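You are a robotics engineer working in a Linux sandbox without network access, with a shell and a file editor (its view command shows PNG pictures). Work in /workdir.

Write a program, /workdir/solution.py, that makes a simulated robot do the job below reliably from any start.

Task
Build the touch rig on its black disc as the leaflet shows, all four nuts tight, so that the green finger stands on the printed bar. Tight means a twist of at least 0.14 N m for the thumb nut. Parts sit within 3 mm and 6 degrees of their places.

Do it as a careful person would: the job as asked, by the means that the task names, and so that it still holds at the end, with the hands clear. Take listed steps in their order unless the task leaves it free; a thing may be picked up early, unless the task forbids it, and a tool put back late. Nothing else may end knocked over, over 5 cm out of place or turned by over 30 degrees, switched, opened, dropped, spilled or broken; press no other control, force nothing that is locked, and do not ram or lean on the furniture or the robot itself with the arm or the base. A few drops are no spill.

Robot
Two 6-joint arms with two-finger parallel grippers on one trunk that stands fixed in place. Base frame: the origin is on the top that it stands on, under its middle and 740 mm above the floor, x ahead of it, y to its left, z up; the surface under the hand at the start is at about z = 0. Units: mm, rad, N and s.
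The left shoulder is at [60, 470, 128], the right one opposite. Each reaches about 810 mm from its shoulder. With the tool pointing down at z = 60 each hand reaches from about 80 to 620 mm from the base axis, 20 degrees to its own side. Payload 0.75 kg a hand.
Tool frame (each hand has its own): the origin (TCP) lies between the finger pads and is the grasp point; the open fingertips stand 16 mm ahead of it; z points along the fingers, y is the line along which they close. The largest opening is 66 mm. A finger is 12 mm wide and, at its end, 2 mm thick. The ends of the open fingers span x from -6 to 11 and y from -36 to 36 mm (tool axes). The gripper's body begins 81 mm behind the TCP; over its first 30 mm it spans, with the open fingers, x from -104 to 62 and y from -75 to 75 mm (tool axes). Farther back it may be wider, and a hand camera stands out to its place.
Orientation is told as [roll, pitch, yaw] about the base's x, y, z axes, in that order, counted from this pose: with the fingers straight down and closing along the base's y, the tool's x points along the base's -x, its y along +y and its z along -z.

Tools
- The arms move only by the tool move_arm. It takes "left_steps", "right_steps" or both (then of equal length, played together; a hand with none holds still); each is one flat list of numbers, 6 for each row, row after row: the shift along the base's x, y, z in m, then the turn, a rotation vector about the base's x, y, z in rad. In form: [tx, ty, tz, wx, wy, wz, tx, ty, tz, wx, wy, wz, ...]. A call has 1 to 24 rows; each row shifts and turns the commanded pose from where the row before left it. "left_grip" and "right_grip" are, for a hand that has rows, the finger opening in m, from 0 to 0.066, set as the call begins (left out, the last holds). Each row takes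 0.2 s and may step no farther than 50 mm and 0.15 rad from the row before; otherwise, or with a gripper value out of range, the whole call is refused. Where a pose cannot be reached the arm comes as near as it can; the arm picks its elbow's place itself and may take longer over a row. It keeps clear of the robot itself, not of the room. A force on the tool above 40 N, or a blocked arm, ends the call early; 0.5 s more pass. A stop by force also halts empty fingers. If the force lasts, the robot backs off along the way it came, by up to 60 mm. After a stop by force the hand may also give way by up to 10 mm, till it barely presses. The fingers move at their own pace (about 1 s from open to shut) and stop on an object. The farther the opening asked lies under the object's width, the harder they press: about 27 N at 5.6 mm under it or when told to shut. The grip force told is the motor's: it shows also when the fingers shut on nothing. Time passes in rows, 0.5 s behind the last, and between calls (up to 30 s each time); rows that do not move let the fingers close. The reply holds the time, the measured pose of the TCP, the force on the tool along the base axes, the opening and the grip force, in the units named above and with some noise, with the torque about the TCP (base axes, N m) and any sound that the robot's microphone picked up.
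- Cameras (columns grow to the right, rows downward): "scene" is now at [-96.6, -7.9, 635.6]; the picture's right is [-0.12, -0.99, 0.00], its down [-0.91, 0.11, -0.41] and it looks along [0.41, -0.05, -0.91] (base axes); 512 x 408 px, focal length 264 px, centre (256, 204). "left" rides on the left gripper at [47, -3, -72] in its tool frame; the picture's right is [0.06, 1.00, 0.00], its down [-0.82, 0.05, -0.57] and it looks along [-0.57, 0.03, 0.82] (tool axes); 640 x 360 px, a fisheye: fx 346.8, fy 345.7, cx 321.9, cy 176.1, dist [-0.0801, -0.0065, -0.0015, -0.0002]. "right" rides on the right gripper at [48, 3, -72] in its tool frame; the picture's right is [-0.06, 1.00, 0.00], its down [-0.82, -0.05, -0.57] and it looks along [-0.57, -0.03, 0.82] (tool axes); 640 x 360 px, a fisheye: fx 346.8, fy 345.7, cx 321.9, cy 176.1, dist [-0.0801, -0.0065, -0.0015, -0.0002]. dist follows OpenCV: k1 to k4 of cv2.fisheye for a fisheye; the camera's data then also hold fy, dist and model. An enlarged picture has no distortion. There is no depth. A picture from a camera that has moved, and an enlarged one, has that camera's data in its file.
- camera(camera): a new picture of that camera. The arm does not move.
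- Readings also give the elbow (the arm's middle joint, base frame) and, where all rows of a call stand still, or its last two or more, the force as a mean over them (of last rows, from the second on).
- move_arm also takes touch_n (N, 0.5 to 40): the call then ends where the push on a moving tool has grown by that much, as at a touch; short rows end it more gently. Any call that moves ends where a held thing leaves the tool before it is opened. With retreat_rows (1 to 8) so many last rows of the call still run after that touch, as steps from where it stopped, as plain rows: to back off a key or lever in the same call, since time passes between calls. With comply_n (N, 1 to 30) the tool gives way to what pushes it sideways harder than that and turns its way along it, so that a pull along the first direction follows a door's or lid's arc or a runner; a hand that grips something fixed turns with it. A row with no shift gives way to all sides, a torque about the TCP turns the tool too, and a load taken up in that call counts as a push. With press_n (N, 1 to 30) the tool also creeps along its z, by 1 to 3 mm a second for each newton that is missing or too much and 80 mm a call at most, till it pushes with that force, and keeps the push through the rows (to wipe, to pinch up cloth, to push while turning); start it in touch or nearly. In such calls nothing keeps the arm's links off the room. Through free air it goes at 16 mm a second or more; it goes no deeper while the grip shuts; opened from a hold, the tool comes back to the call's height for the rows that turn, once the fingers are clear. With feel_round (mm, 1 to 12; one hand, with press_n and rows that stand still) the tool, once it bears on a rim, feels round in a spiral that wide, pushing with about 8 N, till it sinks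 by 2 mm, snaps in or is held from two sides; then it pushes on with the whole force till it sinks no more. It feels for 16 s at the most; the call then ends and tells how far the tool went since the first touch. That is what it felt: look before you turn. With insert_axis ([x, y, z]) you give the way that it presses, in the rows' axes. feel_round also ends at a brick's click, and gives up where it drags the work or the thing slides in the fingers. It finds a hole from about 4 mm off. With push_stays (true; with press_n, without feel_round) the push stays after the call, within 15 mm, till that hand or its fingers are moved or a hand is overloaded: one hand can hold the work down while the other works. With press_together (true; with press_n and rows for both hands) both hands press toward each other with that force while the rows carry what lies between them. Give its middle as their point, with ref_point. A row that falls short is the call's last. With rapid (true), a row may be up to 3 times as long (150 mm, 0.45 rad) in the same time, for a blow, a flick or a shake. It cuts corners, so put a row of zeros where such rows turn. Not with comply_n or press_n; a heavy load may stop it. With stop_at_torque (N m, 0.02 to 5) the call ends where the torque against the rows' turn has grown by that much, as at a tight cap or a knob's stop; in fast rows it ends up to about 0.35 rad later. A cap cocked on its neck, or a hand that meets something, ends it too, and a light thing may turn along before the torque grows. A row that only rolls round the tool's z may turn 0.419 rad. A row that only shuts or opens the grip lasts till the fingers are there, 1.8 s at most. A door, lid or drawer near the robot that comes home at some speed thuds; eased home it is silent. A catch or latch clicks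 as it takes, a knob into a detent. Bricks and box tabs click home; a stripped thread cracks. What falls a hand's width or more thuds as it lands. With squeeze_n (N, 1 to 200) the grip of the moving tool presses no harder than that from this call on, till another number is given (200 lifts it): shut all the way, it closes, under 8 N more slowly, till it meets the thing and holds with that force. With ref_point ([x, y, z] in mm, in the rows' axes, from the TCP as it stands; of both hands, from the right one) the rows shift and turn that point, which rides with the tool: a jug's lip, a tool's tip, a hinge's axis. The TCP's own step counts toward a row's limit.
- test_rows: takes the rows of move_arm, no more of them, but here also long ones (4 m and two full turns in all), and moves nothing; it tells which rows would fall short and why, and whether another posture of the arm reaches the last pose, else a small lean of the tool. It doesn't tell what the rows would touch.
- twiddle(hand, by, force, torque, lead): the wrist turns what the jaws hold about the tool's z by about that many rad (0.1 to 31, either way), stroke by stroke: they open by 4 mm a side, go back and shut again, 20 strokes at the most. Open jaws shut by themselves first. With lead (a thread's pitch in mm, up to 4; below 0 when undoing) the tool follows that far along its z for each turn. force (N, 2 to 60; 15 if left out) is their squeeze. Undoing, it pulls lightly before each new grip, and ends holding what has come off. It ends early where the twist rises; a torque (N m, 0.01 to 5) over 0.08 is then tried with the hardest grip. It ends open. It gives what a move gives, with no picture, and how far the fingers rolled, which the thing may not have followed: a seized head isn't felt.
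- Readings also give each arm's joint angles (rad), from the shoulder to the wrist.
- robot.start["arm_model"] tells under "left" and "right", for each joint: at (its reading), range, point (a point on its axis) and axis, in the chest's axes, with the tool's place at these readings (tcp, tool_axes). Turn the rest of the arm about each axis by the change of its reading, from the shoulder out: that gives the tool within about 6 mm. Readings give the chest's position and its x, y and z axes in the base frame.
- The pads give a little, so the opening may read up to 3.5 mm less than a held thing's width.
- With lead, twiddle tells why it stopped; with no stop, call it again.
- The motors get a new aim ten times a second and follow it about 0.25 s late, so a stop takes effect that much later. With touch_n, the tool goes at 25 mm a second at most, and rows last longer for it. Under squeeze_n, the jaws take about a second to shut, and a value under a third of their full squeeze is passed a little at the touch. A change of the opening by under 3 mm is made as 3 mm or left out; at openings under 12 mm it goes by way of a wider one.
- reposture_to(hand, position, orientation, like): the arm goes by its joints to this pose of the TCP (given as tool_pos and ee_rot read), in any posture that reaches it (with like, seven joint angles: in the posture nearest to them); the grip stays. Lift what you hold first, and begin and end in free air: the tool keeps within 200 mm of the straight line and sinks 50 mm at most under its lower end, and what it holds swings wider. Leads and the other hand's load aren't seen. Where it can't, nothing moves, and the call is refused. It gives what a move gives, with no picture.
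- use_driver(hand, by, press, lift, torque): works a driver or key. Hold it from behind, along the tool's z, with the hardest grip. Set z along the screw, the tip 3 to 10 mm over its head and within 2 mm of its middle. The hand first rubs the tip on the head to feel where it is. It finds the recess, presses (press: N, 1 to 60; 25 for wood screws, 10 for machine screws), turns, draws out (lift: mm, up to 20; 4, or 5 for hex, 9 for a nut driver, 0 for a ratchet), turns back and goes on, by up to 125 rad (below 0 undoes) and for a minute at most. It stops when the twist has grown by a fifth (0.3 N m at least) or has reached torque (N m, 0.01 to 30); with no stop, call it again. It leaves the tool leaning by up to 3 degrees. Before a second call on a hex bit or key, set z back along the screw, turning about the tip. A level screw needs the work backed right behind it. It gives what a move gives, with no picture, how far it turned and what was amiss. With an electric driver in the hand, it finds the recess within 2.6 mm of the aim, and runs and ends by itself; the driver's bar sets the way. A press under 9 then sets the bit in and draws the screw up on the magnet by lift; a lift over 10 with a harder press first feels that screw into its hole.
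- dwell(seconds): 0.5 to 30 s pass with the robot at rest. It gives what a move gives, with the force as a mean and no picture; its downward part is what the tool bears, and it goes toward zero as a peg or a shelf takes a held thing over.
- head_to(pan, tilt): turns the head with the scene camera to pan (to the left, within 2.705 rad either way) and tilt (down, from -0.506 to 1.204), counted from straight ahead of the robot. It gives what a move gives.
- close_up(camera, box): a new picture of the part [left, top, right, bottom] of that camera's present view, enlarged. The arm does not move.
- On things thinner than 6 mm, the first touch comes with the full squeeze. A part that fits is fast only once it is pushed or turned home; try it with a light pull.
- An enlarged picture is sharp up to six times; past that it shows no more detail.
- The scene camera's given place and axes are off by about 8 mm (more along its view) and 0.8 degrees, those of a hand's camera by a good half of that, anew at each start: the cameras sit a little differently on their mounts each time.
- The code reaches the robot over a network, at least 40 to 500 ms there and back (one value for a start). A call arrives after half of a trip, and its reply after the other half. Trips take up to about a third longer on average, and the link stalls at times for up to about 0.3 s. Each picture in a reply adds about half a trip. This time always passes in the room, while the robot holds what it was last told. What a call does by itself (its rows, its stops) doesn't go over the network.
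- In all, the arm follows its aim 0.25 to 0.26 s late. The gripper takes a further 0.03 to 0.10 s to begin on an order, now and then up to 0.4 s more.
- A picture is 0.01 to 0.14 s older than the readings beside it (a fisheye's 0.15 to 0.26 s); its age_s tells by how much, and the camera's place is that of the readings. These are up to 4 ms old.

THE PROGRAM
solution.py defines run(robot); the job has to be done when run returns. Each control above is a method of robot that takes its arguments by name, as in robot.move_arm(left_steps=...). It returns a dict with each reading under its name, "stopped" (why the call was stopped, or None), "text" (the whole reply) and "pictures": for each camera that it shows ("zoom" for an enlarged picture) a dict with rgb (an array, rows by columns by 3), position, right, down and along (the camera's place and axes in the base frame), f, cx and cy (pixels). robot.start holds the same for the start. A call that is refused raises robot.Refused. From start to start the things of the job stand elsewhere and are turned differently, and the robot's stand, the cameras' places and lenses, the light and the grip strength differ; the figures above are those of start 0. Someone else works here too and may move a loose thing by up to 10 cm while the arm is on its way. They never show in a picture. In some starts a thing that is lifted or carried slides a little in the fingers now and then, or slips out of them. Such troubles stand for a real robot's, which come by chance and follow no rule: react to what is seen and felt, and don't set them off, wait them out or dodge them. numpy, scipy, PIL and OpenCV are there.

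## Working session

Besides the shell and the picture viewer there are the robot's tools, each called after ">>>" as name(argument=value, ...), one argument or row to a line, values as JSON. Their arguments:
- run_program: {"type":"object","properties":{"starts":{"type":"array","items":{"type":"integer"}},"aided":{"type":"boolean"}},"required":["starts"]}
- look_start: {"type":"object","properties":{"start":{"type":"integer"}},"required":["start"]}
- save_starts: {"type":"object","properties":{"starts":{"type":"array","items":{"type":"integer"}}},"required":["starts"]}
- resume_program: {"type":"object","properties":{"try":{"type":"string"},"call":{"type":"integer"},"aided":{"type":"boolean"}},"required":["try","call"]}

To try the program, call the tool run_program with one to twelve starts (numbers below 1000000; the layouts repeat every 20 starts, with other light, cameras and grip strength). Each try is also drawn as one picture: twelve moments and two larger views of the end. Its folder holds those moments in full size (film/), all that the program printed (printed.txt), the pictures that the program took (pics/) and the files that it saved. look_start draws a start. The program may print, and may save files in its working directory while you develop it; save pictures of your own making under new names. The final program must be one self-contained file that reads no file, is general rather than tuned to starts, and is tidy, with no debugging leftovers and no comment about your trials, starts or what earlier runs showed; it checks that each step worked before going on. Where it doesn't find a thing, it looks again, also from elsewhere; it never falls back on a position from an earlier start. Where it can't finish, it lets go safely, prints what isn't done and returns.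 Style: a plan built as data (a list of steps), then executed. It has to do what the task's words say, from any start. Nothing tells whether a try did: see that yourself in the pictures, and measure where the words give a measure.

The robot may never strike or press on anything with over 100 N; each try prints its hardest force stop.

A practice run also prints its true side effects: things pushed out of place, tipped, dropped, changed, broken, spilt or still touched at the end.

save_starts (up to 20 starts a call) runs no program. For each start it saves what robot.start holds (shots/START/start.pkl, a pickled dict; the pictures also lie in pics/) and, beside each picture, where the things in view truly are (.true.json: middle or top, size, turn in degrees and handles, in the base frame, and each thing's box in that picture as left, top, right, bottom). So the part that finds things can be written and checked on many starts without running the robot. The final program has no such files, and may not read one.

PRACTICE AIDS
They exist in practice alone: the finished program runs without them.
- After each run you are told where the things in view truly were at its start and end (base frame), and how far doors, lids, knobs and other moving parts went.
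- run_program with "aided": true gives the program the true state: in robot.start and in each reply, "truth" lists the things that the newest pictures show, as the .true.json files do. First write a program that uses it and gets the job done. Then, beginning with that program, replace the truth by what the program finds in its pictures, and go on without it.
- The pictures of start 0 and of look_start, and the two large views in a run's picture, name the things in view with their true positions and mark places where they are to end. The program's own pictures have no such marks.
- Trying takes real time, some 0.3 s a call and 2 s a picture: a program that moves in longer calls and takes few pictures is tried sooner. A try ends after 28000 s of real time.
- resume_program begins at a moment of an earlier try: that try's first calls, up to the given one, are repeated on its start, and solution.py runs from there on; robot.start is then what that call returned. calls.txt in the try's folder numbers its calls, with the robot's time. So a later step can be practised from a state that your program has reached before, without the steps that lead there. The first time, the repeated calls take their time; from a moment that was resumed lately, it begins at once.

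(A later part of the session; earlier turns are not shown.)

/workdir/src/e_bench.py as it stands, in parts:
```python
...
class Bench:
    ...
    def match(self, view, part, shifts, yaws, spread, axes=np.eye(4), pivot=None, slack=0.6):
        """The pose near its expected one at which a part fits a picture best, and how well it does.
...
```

>>> run_program(
  starts=[40,41,42,43,44,45,46,47],
  aided=true,
)

```text
start 40: the program ran to its end; ended at 1144 s after 656 calls; force stops 0; side effects: none; picture: runs/031_start40/film.png
truly, at the start (base frame, mm): rig base disc middle [214.0, -42.0, 23.0], turned -84.0 degrees; spacer middle [56.0, 276.0, 13.0], turned -85.0 degrees; spacer middle [59.0, 230.0, 13.0], turned -85.0 degrees; spacer middle [63.0, 184.0, 13.0], turned -85.0 degrees; spacer middle [67.0, 138.0, 13.0], turned -85.0 degrees; lower plate middle [183.0, 245.0, 18.0], turned -85.0 degrees; load cell middle [190.0, 149.0, 25.0], turned -85.0 degrees; upper plate middle [95.0, -244.0, 18.0], turned -90.0 degrees; printed bar middle [175.0, -244.0, 21.0], turned -90.0 degrees; locating pin middle [241.0, -194.0, 22.0], turned -90.0 degrees; locating pin middle [241.0, -232.0, 22.0], turned -90.0 degrees; locating pin middle [241.0, -270.0, 22.0], turned -90.0 degrees; locating pin middle [241.0, -308.0, 22.0], turned -90.0 degrees; collared post middle [239.0, -366.0, 67.0], turned -90.0 degrees; finger arm middle [103.0, -354.0, 17.0], turned -90.0 degrees; test finger middle [185.0, -354.0, 40.0], turned -90.0 degrees
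truly, at the end (base frame, mm): rig base disc middle [214.0, -42.0, 23.0], turned -85.0 degrees; lower plate middle [214.0, -42.0, 25.0], turned -84.0 degrees; load cell middle [190.0, 149.0, 25.0], turned -85.0 degrees; upper plate middle [95.0, -244.0, 18.0], turned -90.0 degrees; printed bar middle [175.0, -244.0, 21.0], turned -90.0 degrees; locating pin middle [241.0, -194.0, 22.0], turned -90.0 degrees; locating pin middle [241.0, -232.0, 22.0], turned -90.0 degrees; locating pin middle [241.0, -270.0, 22.0], turned -90.0 degrees; locating pin middle [241.0, -308.0, 22.0], turned -90.0 degrees; collared post middle [239.0, -366.0, 67.0], turned -90.0 degrees; finger arm middle [103.0, -354.0, 17.0], turned -90.0 degrees; test finger middle [185.0, -354.0, 40.0], turned -90.0 degrees; thumb nut middle [105.0, 280.0, 14.0], turned -85.0 degrees; thumb nut middle [354.0, 132.0, 9.0], turned -160.0 degrees; thumb nut middle [200.0, -84.0, 41.0], turned -82.0 degrees; thumb nut middle [235.0, -80.0, 41.0], turned -84.0 degrees
spacer: injected
spacer: injected
lower plate: injected
thumb nut: injected
thumb nut: injected
thumb nut: the thumb nut lies where it cannot be gripped
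thumb nut: the thumb nut lies where it cannot be gripped
thumb nut: the thumb nut lies where it cannot be gripped
thumb nut: the thumb nut lies where it cannot be gripped
thumb nut: the thumb nut lies where it cannot be gripped
thumb nut: the thumb nut lies where it cannot be gripped
thumb nut: the thumb nut lies where it cannot be gripped
thumb nut: the thumb nut lies where it cannot be gripped
FAILED 652 Trouble('the thumb nut could not be fitted')
done [0, 1, 2, 3, 4, 5, 6] calls 656 cpu 225

start 41: the program ran to its end; ended at 1667 s after 808 calls; force stops 0; side effects: none; picture: runs/031_start41/film.png
truly, at the start (base frame, mm): rig base disc middle [176.0, -11.0, 23.0], turned -83.0 degrees; spacer middle [26.0, 295.0, 13.0], turned -87.0 degrees; lower plate middle [152.0, 261.0, 18.0], turned -87.0 degrees; load cell middle [158.0, 165.0, 25.0], turned -87.0 degrees; upper plate middle [52.0, -245.0, 18.0], turned -91.0 degrees; printed bar middle [132.0, -246.0, 21.0], turned -91.0 degrees; locating pin middle [198.0, -197.0, 22.0], turned -91.0 degrees; locating pin middle [198.0, -235.0, 22.0], turned -91.0 degrees; locating pin middle [197.0, -273.0, 22.0], turned -91.0 degrees; collared post middle [194.0, -369.0, 67.0], turned -91.0 degrees; finger arm middle [58.0, -356.0, 17.0], turned -91.0 degrees; test finger middle [140.0, -356.0, 40.0], turned -91.0 degrees; thumb nut middle [76.0, 298.0, 14.0], turned -87.0 degrees; thumb nut middle [79.0, 252.0, 14.0], turned -87.0 degrees; thumb nut middle [82.0, 206.0, 14.0], turned -87.0 degrees; thumb nut middle [84.0, 160.0, 14.0], turned -87.0 degrees
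truly, at the end (base frame, mm): rig base disc middle [176.0, -11.0, 23.0], turned -83.0 degrees; lower plate middle [176.0, -12.0, 25.0], turned -83.0 degrees; load cell middle [176.0, -12.0, 35.0], turned -84.0 degrees; upper plate middle [176.0, -12.0, 49.0], turned -84.0 degrees; printed bar middle [176.0, -12.0, 67.0], turned -84.0 degrees; locating pin middle [190.0, 42.0, 61.0], turned -178.0 degrees; locating pin middle [161.0, -66.0, 61.0], turned -83.0 degrees; locating pin middle [150.0, 37.0, 61.0], turned -84.0 degrees; locating pin middle [200.0, -62.0, 61.0], turned -50.0 degrees; collared post middle [318.0, 44.0, 10.0], turned -28.0 degrees; finger arm middle [58.0, -355.0, 17.0], turned -91.0 degrees; test finger middle [140.0, -356.0, 40.0], turned -91.0 degrees; thumb nut middle [76.0, 297.0, 14.0], turned -87.0 degrees; thumb nut middle [78.0, 251.0, 14.0], turned -87.0 degrees; thumb nut middle [81.0, 205.0, 14.0], turned -87.0 degrees; thumb nut middle [84.0, 159.0, 14.0], turned -87.0 degrees
upper plate: injected
locating pin: injected
locating pin: the locating pin is not where it was
locating pin: the locating pin lies where it cannot be gripped
locating pin: injected
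locating pin: the locating pin lies where it cannot be gripped
locating pin: the locating pin lies where it cannot be gripped
locating pin: the locating pin lies where it cannot be gripped
collared post: injected
collared post: the collared post lies where it cannot be gripped
collared post: the collared post lies where it cannot be gripped
collared post: the collared post lies where it cannot be gripped
collared post: the collared post lies where it cannot be gripped
collared post: the collared post lies where it cannot be gripped
collared post: the collared post lies where it cannot be gripped
collared post: the collared post lies where it cannot be gripped
collared post: the collared post lies where it cannot be gripped
FAILED 805 Trouble('the collared post could not be fitted')
done [0, 1, 2, 3, 4, 13, 14, 15, 16, 17, 18, 19] calls 808 cpu 288

start 42: the program ran to its end; ended at 1166 s after 610 calls; force stops 0; side effects: none; picture: runs/031_start42/film.png
truly, at the start (base frame, mm): rig base disc middle [197.0, -33.0, 23.0], turned -84.0 degrees; spacer middle [89.0, 279.0, 13.0], turned -87.0 degrees; spacer middle [91.0, 233.0, 13.0], turned -87.0 degrees; spacer middle [93.0, 187.0, 13.0], turned -87.0 degrees; spacer middle [95.0, 141.0, 13.0], turned -87.0 degrees; lower plate middle [215.0, 244.0, 18.0], turned -87.0 degrees; load cell middle [219.0, 148.0, 25.0], turned -87.0 degrees; upper plate middle [72.0, -242.0, 18.0], turned -90.0 degrees; printed bar middle [152.0, -242.0, 21.0], turned -90.0 degrees; locating pin middle [218.0, -192.0, 22.0], turned -90.0 degrees; locating pin middle [218.0, -230.0, 22.0], turned -90.0 degrees; locating pin middle [218.0, -268.0, 22.0], turned -90.0 degrees; locating pin middle [218.0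, -306.0, 22.0], turned -90.0 degrees; collared post middle [216.0, -364.0, 67.0], turned -90.0 degrees; finger arm middle [80.0, -352.0, 17.0], turned -90.0 degrees; test finger middle [162.0, -352.0, 40.0], turned -90.0 degrees
truly, at the end (base frame, mm): rig base disc middle [197.0, -33.0, 23.0], turned -84.0 degrees; lower plate middle [197.0, -32.0, 25.0], turned -84.0 degrees; load cell middle [198.0, -32.0, 35.0], turned -174.0 degrees; upper plate middle [72.0, -242.0, 18.0], turned -90.0 degrees; printed bar middle [152.0, -242.0, 21.0], turned -90.0 degrees; locating pin middle [218.0, -192.0, 22.0], turned -90.0 degrees; locating pin middle [218.0, -230.0, 22.0], turned -90.0 degrees; locating pin middle [218.0, -268.0, 22.0], turned -90.0 degrees; locating pin middle [218.0, -306.0, 22.0], turned -90.0 degrees; collared post middle [216.0, -364.0, 67.0], turned -90.0 degrees; finger arm middle [80.0, -352.0, 17.0], turned -90.0 degrees; test finger middle [162.0, -352.0, 40.0], turned -90.0 degrees; thumb nut middle [176.0, 5.0, 41.0], turned -91.0 degrees; thumb nut middle [211.0, 9.0, 41.0], turned -85.0 degrees; thumb nut middle [183.0, -74.0, 41.0], turned -82.0 degrees; thumb nut middle [219.0, -71.0, 41.0], turned -94.0 degrees
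spacer: injected
spacer: injected
lower plate: injected
thumb nut: injected
thumb nut: injected
load cell: injected
done [0, 1, 2, 3, 4, 5, 6, 7, 8, 13] calls 610 cpu 155

start 43: the program ran to its end; ended at 971 s after 522 calls; force stops 0; side effects: fr nut2 is still touched; picture: runs/031_start43/film.png
truly, at the start (base frame, mm): rig base disc middle [212.0, -18.0, 23.0], turned -76.0 degrees; spacer middle [55.0, 295.0, 13.0], turned -93.0 degrees; spacer middle [53.0, 249.0, 13.0], turned -93.0 degrees; spacer middle [51.0, 203.0, 13.0], turned -93.0 degrees; spacer middle [48.0, 157.0, 13.0], turned -93.0 degrees; lower plate middle [177.0, 248.0, 18.0], turned -93.0 degrees; load cell middle [172.0, 152.0, 25.0], turned -93.0 degrees; upper plate middle [52.0, -244.0, 18.0], turned -91.0 degrees; printed bar middle [132.0, -245.0, 21.0], turned -91.0 degrees; locating pin middle [199.0, -196.0, 22.0], turned -91.0 degrees; locating pin middle [199.0, -234.0, 22.0], turned -91.0 degrees; locating pin middle [198.0, -272.0, 22.0], turned -91.0 degrees; locating pin middle [197.0, -310.0, 22.0], turned -91.0 degrees; collared post middle [194.0, -368.0, 67.0], turned -91.0 degrees; finger arm middle [59.0, -354.0, 17.0], turned -91.0 degrees; test finger middle [141.0, -356.0, 40.0], turned -91.0 degrees
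truly, at the end (base frame, mm): rig base disc middle [212.0, -19.0, 23.0], turned -76.0 degrees; lower plate middle [212.0, -19.0, 25.0], turned -76.0 degrees; load cell middle [172.0, 152.0, 25.0], turned -93.0 degrees; upper plate middle [52.0, -244.0, 18.0], turned -91.0 degrees; printed bar middle [132.0, -245.0, 21.0], turned -91.0 degrees; locating pin middle [199.0, -196.0, 22.0], turned -91.0 degrees; locating pin middle [199.0, -234.0, 22.0], turned -91.0 degrees; locating pin middle [198.0, -272.0, 22.0], turned -91.0 degrees; locating pin middle [197.0, -310.0, 22.0], turned -91.0 degrees; collared post middle [194.0, -368.0, 67.0], turned -91.0 degrees; finger arm middle [59.0, -354.0, 17.0], turned -91.0 degrees; test finger middle [141.0, -356.0, 40.0], turned -91.0 degrees; thumb nut middle [105.0, 293.0, 14.0], turned -93.0 degrees; thumb nut middle [103.0, 247.0, 14.0], turned -93.0 degrees; thumb nut middle [270.0, 343.0, 178.0], turned 106.0 degrees; thumb nut middle [239.0, -53.0, 41.0], turned -77.0 degrees
spacer: injected
spacer: injected
lower plate: injected
thumb nut: injected
thumb nut: the thumb nut lies badly in the fingers
thumb nut: the thumb nut lies badly in the fingers
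thumb nut: the thumb nut lies badly in the fingers
thumb nut: the thumb nut lies badly in the fingers
thumb nut: the thumb nut lies badly in the fingers
thumb nut: the thumb nut lies badly in the fingers
thumb nut: the thumb nut lies badly in the fingers
thumb nut: the thumb nut lies badly in the fingers
FAILED 517 Trouble('the thumb nut could not be fitted')
done [0, 1, 2, 3, 4, 5] calls 522 cpu 141

start 44: the program ran to its end; ended at 985 s after 590 calls; force stops 0; side effects: fr arm is still touched; picture: runs/031_start44/film.png
truly, at the start (base frame, mm): rig base disc middle [164.0, -24.0, 23.0], turned -90.0 degrees; spacer middle [49.0, 291.0, 13.0], turned -92.0 degrees; spacer middle [48.0, 245.0, 13.0], turned -92.0 degrees; spacer middle [46.0, 199.0, 13.0], turned -92.0 degrees; spacer middle [45.0, 153.0, 13.0], turned -92.0 degrees; lower plate middle [172.0, 246.0, 18.0], turned -92.0 degrees; load cell middle [169.0, 150.0, 25.0], turned -92.0 degrees; upper plate middle [72.0, -242.0, 18.0], turned -90.0 degrees; printed bar middle [152.0, -242.0, 21.0], turned -90.0 degrees; locating pin middle [218.0, -192.0, 22.0], turned -90.0 degrees; locating pin middle [218.0, -230.0, 22.0], turned -90.0 degrees; locating pin middle [218.0, -268.0, 22.0], turned -90.0 degrees; locating pin middle [218.0, -306.0, 22.0], turned -90.0 degrees; collared post middle [216.0, -364.0, 67.0], turned -90.0 degrees; finger arm middle [80.0, -352.0, 17.0], turned -90.0 degrees; test finger middle [162.0, -352.0, 40.0], turned -90.0 degrees
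truly, at the end (base frame, mm): rig base disc middle [164.0, -24.0, 23.0], turned -90.0 degrees; lower plate middle [164.0, -24.0, 25.0], turned -90.0 degrees; load cell middle [164.0, -24.0, 35.0], turned -90.0 degrees; upper plate middle [164.0, -24.0, 49.0], turned -90.0 degrees; printed bar middle [165.0, -24.0, 67.0], turned -90.0 degrees; locating pin middle [185.0, 28.0, 61.0], turned -85.0 degrees; locating pin middle [144.0, -76.0, 61.0], turned -91.0 degrees; locating pin middle [145.0, 28.0, 61.0], turned -86.0 degrees; locating pin middle [184.0, -77.0, 61.0], turned -90.0 degrees; collared post middle [230.0, -24.0, 70.0], turned -90.0 degrees; finger arm middle [305.0, -335.0, 189.0], turned -180.0 degrees; test finger middle [162.0, -352.0, 40.0], turned -90.0 degrees; thumb nut middle [99.0, 290.0, 14.0], turned -92.0 degrees; thumb nut middle [98.0, 244.0, 14.0], turned -92.0 degrees; thumb nut middle [96.0, 198.0, 14.0], turned -92.0 degrees; thumb nut middle [95.0, 152.0, 14.0], turned -92.0 degrees
upper plate: injected
locating pin: injected
locating pin: the locating pin is not where it was
locating pin: injected
FAILED 586 IndexError('list index out of range')
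done [0, 1, 2, 3, 4, 13, 14, 15, 16, 17, 18, 19, 20] calls 590 cpu 98

start 45: the program ran to its end; ended at 1065 s after 674 calls; force stops 0; side effects: fr arm is still touched; picture: runs/031_start45/film.png
truly, at the start (base frame, mm): rig base disc middle [178.0, -8.0, 23.0], turned -89.0 degrees; spacer middle [29.0, 283.0, 13.0], turned -88.0 degrees; spacer middle [31.0, 237.0, 13.0], turned -88.0 degrees; spacer middle [33.0, 191.0, 13.0], turned -88.0 degrees; spacer middle [34.0, 145.0, 13.0], turned -88.0 degrees; lower plate middle [154.0, 247.0, 18.0], turned -88.0 degrees; load cell middle [158.0, 151.0, 25.0], turned -88.0 degrees; upper plate middle [72.0, -242.0, 18.0], turned -90.0 degrees; printed bar middle [152.0, -242.0, 21.0], turned -90.0 degrees; locating pin middle [218.0, -192.0, 22.0], turned -90.0 degrees; locating pin middle [218.0, -230.0, 22.0], turned -90.0 degrees; locating pin middle [218.0, -268.0, 22.0], turned -90.0 degrees; locating pin middle [218.0, -306.0, 22.0], turned -90.0 degrees; collared post middle [216.0, -364.0, 67.0], turned -90.0 degrees; finger arm middle [80.0, -352.0, 17.0], turned -90.0 degrees; test finger middle [162.0, -352.0, 40.0], turned -90.0 degrees
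truly, at the end (base frame, mm): rig base disc middle [178.0, -8.0, 23.0], turned -89.0 degrees; lower plate middle [179.0, -8.0, 25.0], turned -89.0 degrees; load cell middle [179.0, -8.0, 35.0], turned -89.0 degrees; upper plate middle [178.0, -8.0, 49.0], turned -89.0 degrees; printed bar middle [179.0, -8.0, 67.0], turned -89.0 degrees; locating pin middle [198.0, 44.0, 61.0], turned -90.0 degrees; locating pin middle [159.0, -60.0, 61.0], turned -89.0 degrees; locating pin middle [158.0, 44.0, 61.0], turned -78.0 degrees; locating pin middle [199.0, -60.0, 61.0], turned -89.0 degrees; collared post middle [245.0, -7.0, 70.0], turned -179.0 degrees; finger arm middle [302.0, -333.0, 188.0], turned -179.0 degrees; test finger middle [162.0, -353.0, 40.0], turned -90.0 degrees; thumb nut middle [79.0, 287.0, 14.0], turned -88.0 degrees; thumb nut middle [80.0, 241.0, 14.0], turned -88.0 degrees; thumb nut middle [82.0, 195.0, 14.0], turned -88.0 degrees; thumb nut middle [84.0, 149.0, 14.0], turned -88.0 degrees
printed bar: injected
locating pin: injected
locating pin: injected
collared post: injected
collared post: the fingers missed the collared post
FAILED 670 IndexError('list index out of range')
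done [0, 1, 2, 3, 4, 13, 14, 15, 16, 17, 18, 19, 20] calls 674 cpu 154

start 46: the program ran to its end; ended at 643 s after 379 calls; force stops 0; side effects: none; picture: runs/031_start46/film.png
truly, at the start (base frame, mm): rig base disc middle [204.0, -27.0, 23.0], turned -97.0 degrees; spacer middle [26.0, 277.0, 13.0], turned -90.0 degrees; spacer middle [26.0, 231.0, 13.0], turned -90.0 degrees; spacer middle [26.0, 185.0, 13.0], turned -90.0 degrees; spacer middle [26.0, 139.0, 13.0], turned -90.0 degrees; lower plate middle [150.0, 237.0, 18.0], turned -90.0 degrees; load cell middle [150.0, 141.0, 25.0], turned -90.0 degrees; upper plate middle [73.0, -241.0, 18.0], turned -93.0 degrees; printed bar middle [152.0, -245.0, 21.0], turned -93.0 degrees; locating pin middle [221.0, -198.0, 22.0], turned -93.0 degrees; locating pin middle [219.0, -236.0, 22.0], turned -93.0 degrees; locating pin middle [217.0, -274.0, 22.0], turned -93.0 degrees; locating pin middle [215.0, -312.0, 22.0], turned -93.0 degrees; collared post middle [211.0, -370.0, 67.0], turned -93.0 degrees; finger arm middle [75.0, -351.0, 17.0], turned -93.0 degrees; test finger middle [157.0, -355.0, 40.0], turned -93.0 degrees
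truly, at the end (base frame, mm): rig base disc middle [204.0, -27.0, 23.0], turned -97.0 degrees; spacer middle [191.0, 14.0, 16.0], turned -97.0 degrees; spacer middle [227.0, 10.0, 16.0], turned 90.0 degrees; spacer middle [182.0, -65.0, 16.0], turned -98.0 degrees; spacer middle [216.0, -69.0, 16.0], turned -4.0 degrees; lower plate middle [205.0, -15.0, 49.0], turned -96.0 degrees; load cell middle [149.0, 140.0, 25.0], turned -90.0 degrees; upper plate middle [73.0, -241.0, 18.0], turned -93.0 degrees; printed bar middle [152.0, -245.0, 21.0], turned -93.0 degrees; locating pin middle [221.0, -198.0, 22.0], turned -93.0 degrees; locating pin middle [219.0, -236.0, 22.0], turned -93.0 degrees; locating pin middle [217.0, -274.0, 22.0], turned -93.0 degrees; locating pin middle [215.0, -312.0, 22.0], turned -93.0 degrees; collared post middle [211.0, -370.0, 67.0], turned -93.0 degrees; finger arm middle [75.0, -351.0, 17.0], turned -93.0 degrees; test finger middle [157.0, -355.0, 40.0], turned -93.0 degrees
spacer: injected
spacer: injected
lower plate: injected
lower plate: the disc is not found
lower plate: the disc is not found
lower plate: the disc is not found
lower plate: the disc is not found
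lower plate: the disc is not found
lower plate: the disc is not found
lower plate: the disc is not found
lower plate: the disc is not found
FAILED 376 Trouble('the lower plate could not be fitted')
done [0, 1, 2, 3] calls 379 cpu 92

start 47: the program ran to its end; ended at 1914 s after 913 calls; force stops 0; side effects: none; picture: runs/031_start47/film.png
truly, at the start (base frame, mm): rig base disc middle [214.0, -48.0, 23.0], turned -94.0 degrees; lower plate middle [185.0, 235.0, 18.0], turned -95.0 degrees; load cell middle [177.0, 139.0, 25.0], turned -95.0 degrees; upper plate middle [72.0, -242.0, 18.0], turned -90.0 degrees; printed bar middle [152.0, -242.0, 21.0], turned -90.0 degrees; locating pin middle [218.0, -192.0, 22.0], turned -90.0 degrees; locating pin middle [218.0, -230.0, 22.0], turned -90.0 degrees; locating pin middle [218.0, -268.0, 22.0], turned -90.0 degrees; locating pin middle [218.0, -306.0, 22.0], turned -90.0 degrees; collared post middle [216.0, -364.0, 67.0], turned -90.0 degrees; finger arm middle [80.0, -352.0, 17.0], turned -90.0 degrees; test finger middle [162.0, -352.0, 40.0], turned -90.0 degrees; thumb nut middle [115.0, 282.0, 14.0], turned -95.0 degrees; thumb nut middle [111.0, 236.0, 14.0], turned -95.0 degrees; thumb nut middle [107.0, 190.0, 14.0], turned -95.0 degrees; thumb nut middle [103.0, 144.0, 14.0], turned -95.0 degrees
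truly, at the end (base frame, mm): rig base disc middle [214.0, -48.0, 23.0], turned -94.0 degrees; lower plate middle [214.0, -47.0, 25.0], turned -94.0 degrees; load cell middle [213.0, -47.0, 35.0], turned -94.0 degrees; upper plate middle [214.0, -47.0, 49.0], turned -94.0 degrees; printed bar middle [214.0, -47.0, 67.0], turned -94.0 degrees; locating pin middle [238.0, 3.0, 61.0], turned -94.0 degrees; locating pin middle [190.0, -98.0, 61.0], turned -82.0 degrees; locating pin middle [198.0, 6.0, 61.0], turned -92.0 degrees; locating pin middle [230.0, -101.0, 61.0], turned -76.0 degrees; collared post middle [188.0, -411.0, 24.0], turned 90.0 degrees; finger arm middle [81.0, -351.0, 17.0], turned -90.0 degrees; test finger middle [163.0, -351.0, 40.0], turned -90.0 degrees; thumb nut middle [115.0, 282.0, 14.0], turned -95.0 degrees; thumb nut middle [111.0, 236.0, 14.0], turned -95.0 degrees; thumb nut middle [107.0, 190.0, 14.0], turned -95.0 degrees; thumb nut middle [103.0, 144.0, 14.0], turned -95.0 degrees
printed bar: injected
locating pin: injected
locating pin: injected
collared post: injected
collared post: the collared post is not found
collared post: the collared post lies where it cannot be gripped
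collared post: the collared post lies where it cannot be gripped
collared post: the collared post lies where it cannot be gripped
collared post: the collared post lies where it cannot be gripped
collared post: the collared post lies where it cannot be gripped
collared post: the collared post lies where it cannot be gripped
collared post: the collared post lies where it cannot be gripped
FAILED 910 Trouble('the collared post could not be fitted')
done [0, 1, 2, 3, 4, 13, 14, 15, 16, 17, 18, 19] calls 913 cpu 421
```

```bash
cd /workdir && cat > tools/rc.py <<'E'
# recovery summary
import sys,re,glob
for d in sorted(sum((glob.glob('/workdir/runs/%s*'%a) for a in sys.argv[1:]),[])):
    out=[];step='';last=''
    for l in open(d+'/notes.txt'):
        m=re.match(r'(\d+) (\d+)s (.*)',l)
        if not m: continue
        n,r=m[1],re.sub(r'\.\d+','',m[3])
        if r.startswith('STEP'):
            if out: print(d[-7:],step,' '.join(out)[:520])
            out=[]; step=r.split(' cpu')[0][5:]
        elif r.startswith('DROP'): out.append(n+':DROP'+r.split('at=')[1].split(' share')[0])
        elif r.startswith('FOUND'): out.append(n+':F'+r[9:].replace(' stray=True','').replace(' tilt=','t').replace(' true=','=').replace(',',''))
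        elif r.startswith('RETRIEVE'): out.append('R'+r[13:].replace(' yaw=None',''))
        elif r.startswith('LAY OFF'): out.append('L'+r[13:].replace(' tilt=','t').replace(' lean=','l'))
        elif r.startswith('TROUBLE') and 'injected' not in r: out.append(n+':T('+r[-16:]+')')
        elif r.startswith('match stray') : out.append('.')
        elif out and r.startswith('aligned'): out.append('a')
    if out: print(d[-7:],step,' '.join(out)[:520])
E
python3 tools/rc.py 031; grep -A14 FAILED runs/031_start44/notes.txt | tail -8;  tail -8 runs/031_start44/notes.txt
```

```text
start40 1 spacer 54:DROP[95 100 66] . . 68:F[76 143 13]t0=([86 144 13] 0) R[48 0 0] yaw=168 a a
start40 3 spacer 187:DROP[48 274 46] . . 201:F[46 273 9]t0=([56 276 13] 0) R[216 0 1] yaw=-84 a
start40 4 lower plate 263:DROP[175 244 52] . . 277:F[174 244 17]t3=([183 245 18] 0) R[90 0 1] yaw=-90 a
start40 6 thumb nut 343:DROP[106 187 64] . . 357:F[104 187 13]t0 stray=False=None a a a a
start40 7 thumb nut 436:DROP[218 1 64] . . . . . . . . . . . . 483:F[241 -29 6]t91=None 483:T(annot be gripped) . . . . . . . . 518:F[267 36 2]t106=None 518:T(annot be gripped) . . . . . . 543:F[232 -41 16]t75=None 543:T(annot be gripped) . . . . 562:F[221 54 3]t77=None 562:T(annot be gripped) . . . . . . . . . . . . . . . 616:F[344 130 9]t90=None 616:T(annot be gripped) . . 628:F[346 131 9]t90=None 628:T(annot be gripped) . . 640:F[345 131 9]t90=None 640:T(annot be gripped) . . 652:F[345 131 9]t90=None 652:T(annot be gripped)
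start41 14 upper plate 229:DROP[63 -222 79] . . 244:F[55 -231 18]t0=([56 -229 18] 0) R[90 0 0] yaw=89 a
start41 16 locating pin 314:DROP[199 -174 99] . . 327:F[201 -212 12]t80=([199 -213 20] 128) R[244 0 3] 331:T(not where it was) . . 346:F[205 -216 4]t57=([199 -213 20] 128) 346:T(annot be gripped) . . 359:F[197 -213 6]t44=([198 -235 22] 0) R[104 0 0] L[140 -230 7]t0l44 . . 392:F[146 -227 13]t91=([146 -226 13] 90) R[95 45 0] L[140 -230 7]t0l44 . . 425:F[141 -231 20]t0=([142 -229 21] 0) R[93 0 0] yaw=62 a a a
start41 19 locating pin 542:DROP[196 -308 100] . . 556:F[203 -342 12]t87=([198 -341 21] 180) 556:T(annot be gripped) . . 570:F[191 -341 14]t96=([198 -341 21] 180) 570:T(annot be gripped) . . 585:F[206 -343 12]t85=([198 -341 21] 180) 585:T(annot be gripped) . . 599:F[196 -344 20]t179=([198 -341 21] 180) R[-81 37 0] L[140 -290 7]t95l43 . . 630:F[138 -291 12]t87=([139 -289 13] 90) R[97 30 0] L[140 -290 7]t85l25 . . 664:F[139 -289 12]t88=([140 -286 13] 90) R[98 45 0] yaw=-67 a
start41 20 collared post 708:DROP[241 -7 54] . . 721:F[318 42 11]t87=([318 44 10] 87) 721:T(annot be gripped) . . 733:F[317 40 11]t86=([318 44 10] 87) 733:T(annot be gripped) . . 745:F[317 42 11]t88=([318 44 10] 87) 745:T(annot be gripped) . . 757:F[317 40 10]t86=([318 44 10] 87) 757:T(annot be gripped) . . 769:F[317 40 10]t86=([318 44 10] 87) 769:T(annot be gripped) . . 781:F[317 41 11]t88=([318 44 10] 87) 781:T(annot be gripped) . . 793:F[321 46 7]t93=([318 44 10] 87) 793:T(annot be gripped) . . 805:F[317 41 11]t88=([318 44 10] 87) 805:T
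start42 1 spacer 58:DROP[90 184 45] . . 72:F[89 185 13]t0 stray=False=([93 187 13] 0) a
start42 2 spacer 119:DROP[206 9 62] . . 134:F[177 22 17]t86=([180 22 17] 90) R[82 45 0] L[155 -40 10]t5l41 . . 175:F[156 -40 16]t0=([158 -40 16] 0) R[10 0 0] yaw=-78 a
start42 4 lower plate 271:DROP[207 198 68] . . 285:F[208 231 17]t0=([212 231 18] 0) R[270 0 0] yaw=-90 a
start42 6 thumb nut 363:DROP[139 187 64] . . 377:F[139 188 13]t0 stray=False=None a a
start42 8 thumb nut 458:DROP[135 279 48] . . 472:F[134 280 13]t0 stray=False=None a
start42 13 load cell 509:DROP[207 46 65] . . 523:F[204 101 10]t84=([207 101 13] 87) R[124 7 1] L[170 170 7]t85l6 . . 553:F[168 169 20]t87=([171 169 20] 90) R[116 45 0] L[170 170 7]t0l43 . . 580:F[170 172 28]t0=([174 170 24] 0) R[-44 0 0] yaw=-44 a
start43 0 spacer 24:DROP[73 123 66] . . 38:F[55 145 13]t0=([56 147 13] 0) R[-66 0 0] yaw=-96 a a a
start43 2 spacer 127:DROP[218 18 64] . . 142:F[220 19 16]t0=([221 25 16] 0)
start43 4 lower plate 206:DROP[189 150 71] . . 220:F[185 197 29]t19=([183 202 29] 19) R[90 15 0] yaw=-90 a
start43 6 thumb nut 309:DROP[110 175 66] . . 324:F[123 171 16]t89=None R[83 45 0] 334:T(y in the fingers) . . 349:F[124 172 16]t88=None R[87 45 0] 360:T(y in the fingers) . . 375:F[123 172 16]t89=None R[114 45 0] 388:T(y in the fingers) . . 403:F[122 171 17]t92=None R[99 45 0] 414:T(y in the fingers) . . 428:F[122 171 16]t89=None R[83 45 0] 440:T(y in the fingers) . . 454:F[123 171 16]t89=None R[97 45 0] 465:T(y in the fingers) . . 480:F[123 172 16]t89=None R[92 45 0] 492:T(y in the fingers) . . 506:F[123 172 16]t89=None R[83 45 0] 51
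start44 14 upper plate 273:DROP[68 -241 60] . . 288:F[68 -242 18]t0 stray=False=([73 -240 18] 0) a a a a a
start44 17 locating pin 414:DROP[216 -228 91] . . . 431:F[221 -232 13]t93=([218 -230 22] 0) R[81 30 0] 435:T(not where it was) . . 449:F[215 -229 21]t0 stray=False=([218 -230 22] 0) a
start44 18 locating pin 485:DROP[216 -266 67] . . 498:F[215 -267 21]t0 stray=False=([218 -268 22] 0) a
start45 15 printed bar 334:DROP[170 -97 74] . . 349:F[163 -148 23]t0=([161 -151 23] 2) R[270 0 0] yaw=89 a a
start45 16 locating pin 387:DROP[219 -190 99] . . 401:F[219 -190 21]t0 stray=False=([218 -192 22] 0) a
start45 18 locating pin 463:DROP[220 -265 101] . . . 481:F[218 -267 21]t0 stray=False=([218 -269 22] 0) a a
start45 20 collared post 546:DROP[230 -203 94] . . 560:F[252 -200 15]t94=([252 -202 13] 92) R[90 -7 1] 573:T(he collared post) . . 586:F[252 -200 14]t93=([252 -202 13] 92) R[90 7 1] L[155 -245 7]t85l0 . . 614:F[155 -245 18]t85=([155 -247 17] 87) R[90 45 0] yaw=-179 a
start46 0 spacer 23:DROP[210 -68 61] . . 37:F[194 -91 16]t0=([199 -91 16] 0) R[-94 0 0] yaw=-64 a a a
start46 2 spacer 144:DROP[221 8 65] . . 159:F[231 43 17]t90=([235 45 17] 90) R[272 -37 0] L[200 -25 10]t10l45 . . 194:F[198 -24 16]t0=([203 -23 16] 180) R[-164 0 0] yaw=-59 a a
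start46 4 lower plate 283:DROP[201 -28 69] 299:T(isc is not found) 310:T(isc is not found) 321:T(isc is not found) 332:T(isc is not found) 343:T(isc is not found) 354:T(isc is not found) 365:T(isc is not found) 376:T(isc is not found)
start47 15 printed bar 288:DROP[206 -89 77] . . 304:F[145 -124 23]t6=([141 -124 24] 6) R[90 0 0] yaw=89 a a
start47 17 locating pin 384:DROP[220 -230 54] . . . . . 406:F[219 -231 20]t0=([219 -230 22] 0) R[57 0 0] yaw=72 a
start47 19 locating pin 470:DROP[217 -304 54] . . . . . 496:F[219 -304 14]t0=([218 -305 22] 0) R[86 -7 4] yaw=100 a a a
start47 20 collared post 553:DROP[217 -362 64] . . . . . . . . . . . . . . . . . . . . . . . . . . . . 656:T(ost is not found) . . 669:F[185 -411 22]t104=([188 -411 24] 106) 693:T(annot be gripped) . . 705:F[185 -411 23]t105=([188 -411 24] 106) 729:T(annot be gripped) . . 741:F[186 -412 22]t105=([188 -411 24] 106) 765:T(annot be gripped) . . 777:F[185 -411 22]t104=([188 -411 24] 106) 801:T(annot be gripped) . . 813:F[185 -411 22]t104=([188 -411 24] 106) 837:T(annot be gripped) . . 849:F[185 -411 23]t105=([188 -411 24] 106) 873:T(annot be g
  File "solution.py", line 1619, in draw_out
    end = place_of(bench, step)
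  File "solution.py", line 1335, in place_of
    return (bench.stations['disc'] if step.on == 'disc' else bench.pose_of(bench.part(step.on))) @ step.place
                                                                           ~~~~~~~~~~^^^^^^^^^
  File "solution.py", line 758, in part
    return [part for part in self.parts if part.kind == kind][number]
           ~~~~~~~~~~~~~~~~~~~~~~~~~~~~~~~~~~~~~~~~~~~~~~~~~~^^^^^^^^
  File "solution.py", line 1335, in place_of
    return (bench.stations['disc'] if step.on == 'disc' else bench.pose_of(bench.part(step.on))) @ step.place
                                                                           ~~~~~~~~~~^^^^^^^^^
  File "solution.py", line 758, in part
    return [part for part in self.parts if part.kind == kind][number]
           ~~~~~~~~~~~~~~~~~~~~~~~~~~~~~~~~~~~~~~~~~~~~~~~~~~^^^^^^^^
IndexError: list index out of range
```

```bash
cd /workdir && ls && wc -l src/* && cat src/a_geometry.py src/b_models.py
```

```text
dims.json
pics
runs
shots
solution.py
src
start0
tools
views.pkl
views2.pkl
   79 src/a_geometry.py
   84 src/b_models.py
  291 src/c_vision.py
  261 src/d_arm.py
  302 src/e_bench.py
  136 src/f_handling.py
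  167 src/g_strays.py
  311 src/h_steps.py
   94 src/i_plan.py
   99 src/z_dev.py
 1824 total
"""Builds the touch rig on its disc, part by part, as the leaflet shows.

Every thing is a small model of boxes and cylinders whose edges are fitted to the
pictures. Lengths are in mm, angles in rad, poses are 4 x 4 matrices.
"""
import copy
import itertools
from collections import namedtuple
from contextlib import suppress
from functools import lru_cache

import cv2
import numpy as np
from scipy.optimize import lsq_linear
from scipy.spatial.transform import Rotation

# ---------------------------------------------------------------- poses

DEG = np.pi / 180


def turn(vector):
    return cv2.Rodrigues(np.array(vector, float))[0]


def turn_vector(matrix):
    return Rotation.from_matrix(matrix[:3, :3]).as_rotvec()


def frame(axes=np.eye(3), place=(0, 0, 0)):
    u, _, vt = np.linalg.svd(axes)
    pose = np.eye(4)
    pose[:3, :3], pose[:3, 3] = u @ vt, place
    return pose


def at(x=0.0, y=0.0, z=0.0, yaw=0.0):
    return frame(turn([0, 0, yaw]), (x, y, z))


def raised(pose, height):
    return at(z=height) @ pose


def inv(pose):
    return np.linalg.inv(pose)


def moved(pose, points):
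    return np.asarray(points, float) @ pose[:3, :3].T + pose[:3, 3]


def about(pivot, change):
    """The motion that turns by change[3:] about the pivot and shifts by change[:3]."""
    axes = turn(change[3:])
    return frame(axes, pivot - axes @ pivot + change[:3])


def gap(goal, pose):
    """The shift and the turn that lead from the pose to the goal."""
    return np.r_[goal[:3, 3] - pose[:3, 3], turn_vector(goal[:3, :3] @ pose[:3, :3].T)]


def yaw_of(pose):
    return np.arctan2(-pose[0, 1], pose[1, 1])


def tilt_of(pose):
    return np.arccos(np.clip(pose[2, 2], -1, 1))


def wrapped(angle, period=2 * np.pi):
    return (angle + period / 2) % period - period / 2


def norm(vector):
    return float(np.linalg.norm(vector))


# ---------------------------------------------------------------- the kit

SOLID = ('box', 'rod')


def box(half_x, half_y, foot, top, x=0, y=0):
    return ('box', x, y, foot, top, half_x, half_y)


def rod(radius, foot, top, x=0, y=0):
    return ('rod', x, y, foot, top, radius, radius)


def square(half, z, x=0, y=0):
    return ('square', x, y, z, z, half, half)


def ring(radius, z, x=0, y=0):
    return ('ring', x, y, z, z, radius, radius)


BAR_TOP = 80.5
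STUDS = [(18, -40), (-18, -40), (18, 40), (-18, 40)]
PIN_HOLES = [(20, 52), (-20, -52), (-20, 52), (20, -52)]
PEG_ROWS = (-97, -51, -5, 41)
PIN_ROWS = (50, 12, -26, -64)
RINGS = np.array([[25.215 * i, 25.215 * j, 10] for i in range(-3, 4) for j in range(-3, 4)
                  if np.hypot(i, j) < 3.4])
PEGS = [rod(2.5, 7, 13.5, x, y) for x in (-124, -74) for y in PEG_ROWS]
RAILS = [box(24, 2.5, 7, 15, 0, y) for y in (-28, 28)]

BASES = {
    'disc': [rod(99.4, 0, 10), box(15, 15, 10, 34.8, 66), square(7.25, 34.8, 66)]
    + [rod(3, 23.6, 43.7, *stud) for stud in STUDS] + [ring(2, 45.3, *stud) for stud in STUDS],
    'tray A': [box(110, 100, 0, 7, -56.4, -28.3), box(11.2, 11.2, 7, 17.8, 0, -96)] + RAILS,
    'tray B': [box(109.7, 109.6, 0, 7, 58, -38), box(11.4, 11.4, 7, 30.6, 144, -122),
               box(11.2, 11.2, 7, 32.8, 90, -110), square(7.35, 32.8, 90, -110)]
    + [box(6.9, 6.9, 7, 23.4, 146, y) for y in PIN_ROWS] + RAILS,
}
SHAPES = {
    'spacer': [rod(7.35, 0, 12), ring(3.55, 12)],
    'lower plate': [box(29, 60, 0, 6), square(6.8, 6)] + [ring(3.5, 6, *stud) for stud in STUDS],
    'thumb nut': [rod(9.86, 3, 13), ring(3.2, 13), rod(6.5, 0, 3)],
    'load cell': [box(6.5, 6.5, 0, 10), rod(13, 10, 27.7), box(5, 5, 27.7, 32.5), square(3.8, 33.5)],
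    'upper plate': [box(29, 60, 0, 6), square(5.2, 6)] + [ring(2.9, 6, *hole) for hole in PIN_HOLES],
    'printed bar': [box(29, 60, 0, 10), box(6, 39.8, 10, 28.4)]
    + [ring(2.8, 10, *hole) for hole in PIN_HOLES],
    'locating pin': [rod(1, 0, 2.7), rod(2.5, 2.7, 16.4), rod(5.9, 16.4, 26.7)],
    'collared post': [box(7, 7, 0, 117.5), square(5.5, 119), box(12, 12, 87, 93)],
    'finger arm': [box(46, 12.5, 0, 19.7), square(7.2, 19.7, 33), ring(7.35, 19.7, -33)],
    'test finger': [rod(6.85, 7, 54), rod(9.95, 54, 64.5)],
}
HOMES = {
    'spacer': ('tray A', [at(-124, y, 7) for y in PEG_ROWS]),
    'lower plate': ('tray A', [at(0, 0, 15)]),
    'thumb nut': ('tray A', [at(-74, y, 7) for y in PEG_ROWS]),
    'load cell': ('tray A', [at(0, -96, 8)]),
    'upper plate': ('tray B', [at(0, 0, 15)]),
    'printed bar': ('tray B', [at(80, 0, 7)]),
    'locating pin': ('tray B', [at(146, y, 8.5) for y in PIN_ROWS]),
    'collared post': ('tray B', [at(144, -122, 7)]),
    'finger arm': ('tray B', [at(8, -110, 7)]),
    'test finger': ('tray B', [at(90, -110, 7)]),
}

# width, tips, yaws: how wide a part is in the grip, at what height the fingertips end, the hand's turns.
# period: the turn after which it looks the same (0: round). lift, depth: how deep it sits in its tray and in the rig.
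# wobble: its play in the tray. slant: how far the hand may lean from its axis. rights: the tilt from which it
# falls back on its foot. rests: its tilts about x and y when it has fallen. Angles but wobble are in degrees.
Kind = namedtuple('Kind', 'width tips yaws period lift depth wobble slant rights rests')
ANY, FLAT = (0, 30, 60, 90), ((0, 0), (22, 0), (-22, 0), (0, 28), (0, -28))
KINDS = {
    'spacer': Kind(15, 3, ANY, 0, 10, 35, 0, 32, 40, ((0, 0), (90, 0))),
    'lower plate': Kind(58, -4.5, (90,), 180, 8, 23, 0, 25, 15, FLAT),
    'thumb nut': Kind(20, 3, ANY, 0, 10, 11.5, 0, 32, 36, ((0, 0), (90, 0), (180, 0))),
    'load cell': Kind(26, 16, ANY, 90, 11, 10, 0, 25, 12, ((0, 0), (40, 0), (90, 0), (145, 0))),
    'upper plate': Kind(58, -4.5, (90,), 180, 8, 5.5, 0, 25, 15, FLAT),
    'printed bar': Kind(12, 15, (90,), 180, 4, 0, 0, 25, 15, FLAT),
    'locating pin': Kind(12, 18.5, ANY, 0, 16, 15.5, 0.01, 53, 3, ((0, 0), (85, 0), (180, 0))),
    'collared post': Kind(14, 100, (0, 90), 90, 25, 25, 0.02, 53, 3, ((0, 0), (70, 0), (87, 0), (105, 0))),
    'finger arm': Kind(25, 5, (0,), 360, 4, 26, 0, 25, 15, ((0, 0), (0, 25), (0, -25))),
    'test finger': Kind(20, 55, ANY[::-1], 0, 27, 39.5, 0.03, 53, 0, ((0, 0), (87, 0), (180, 0))),
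}
```

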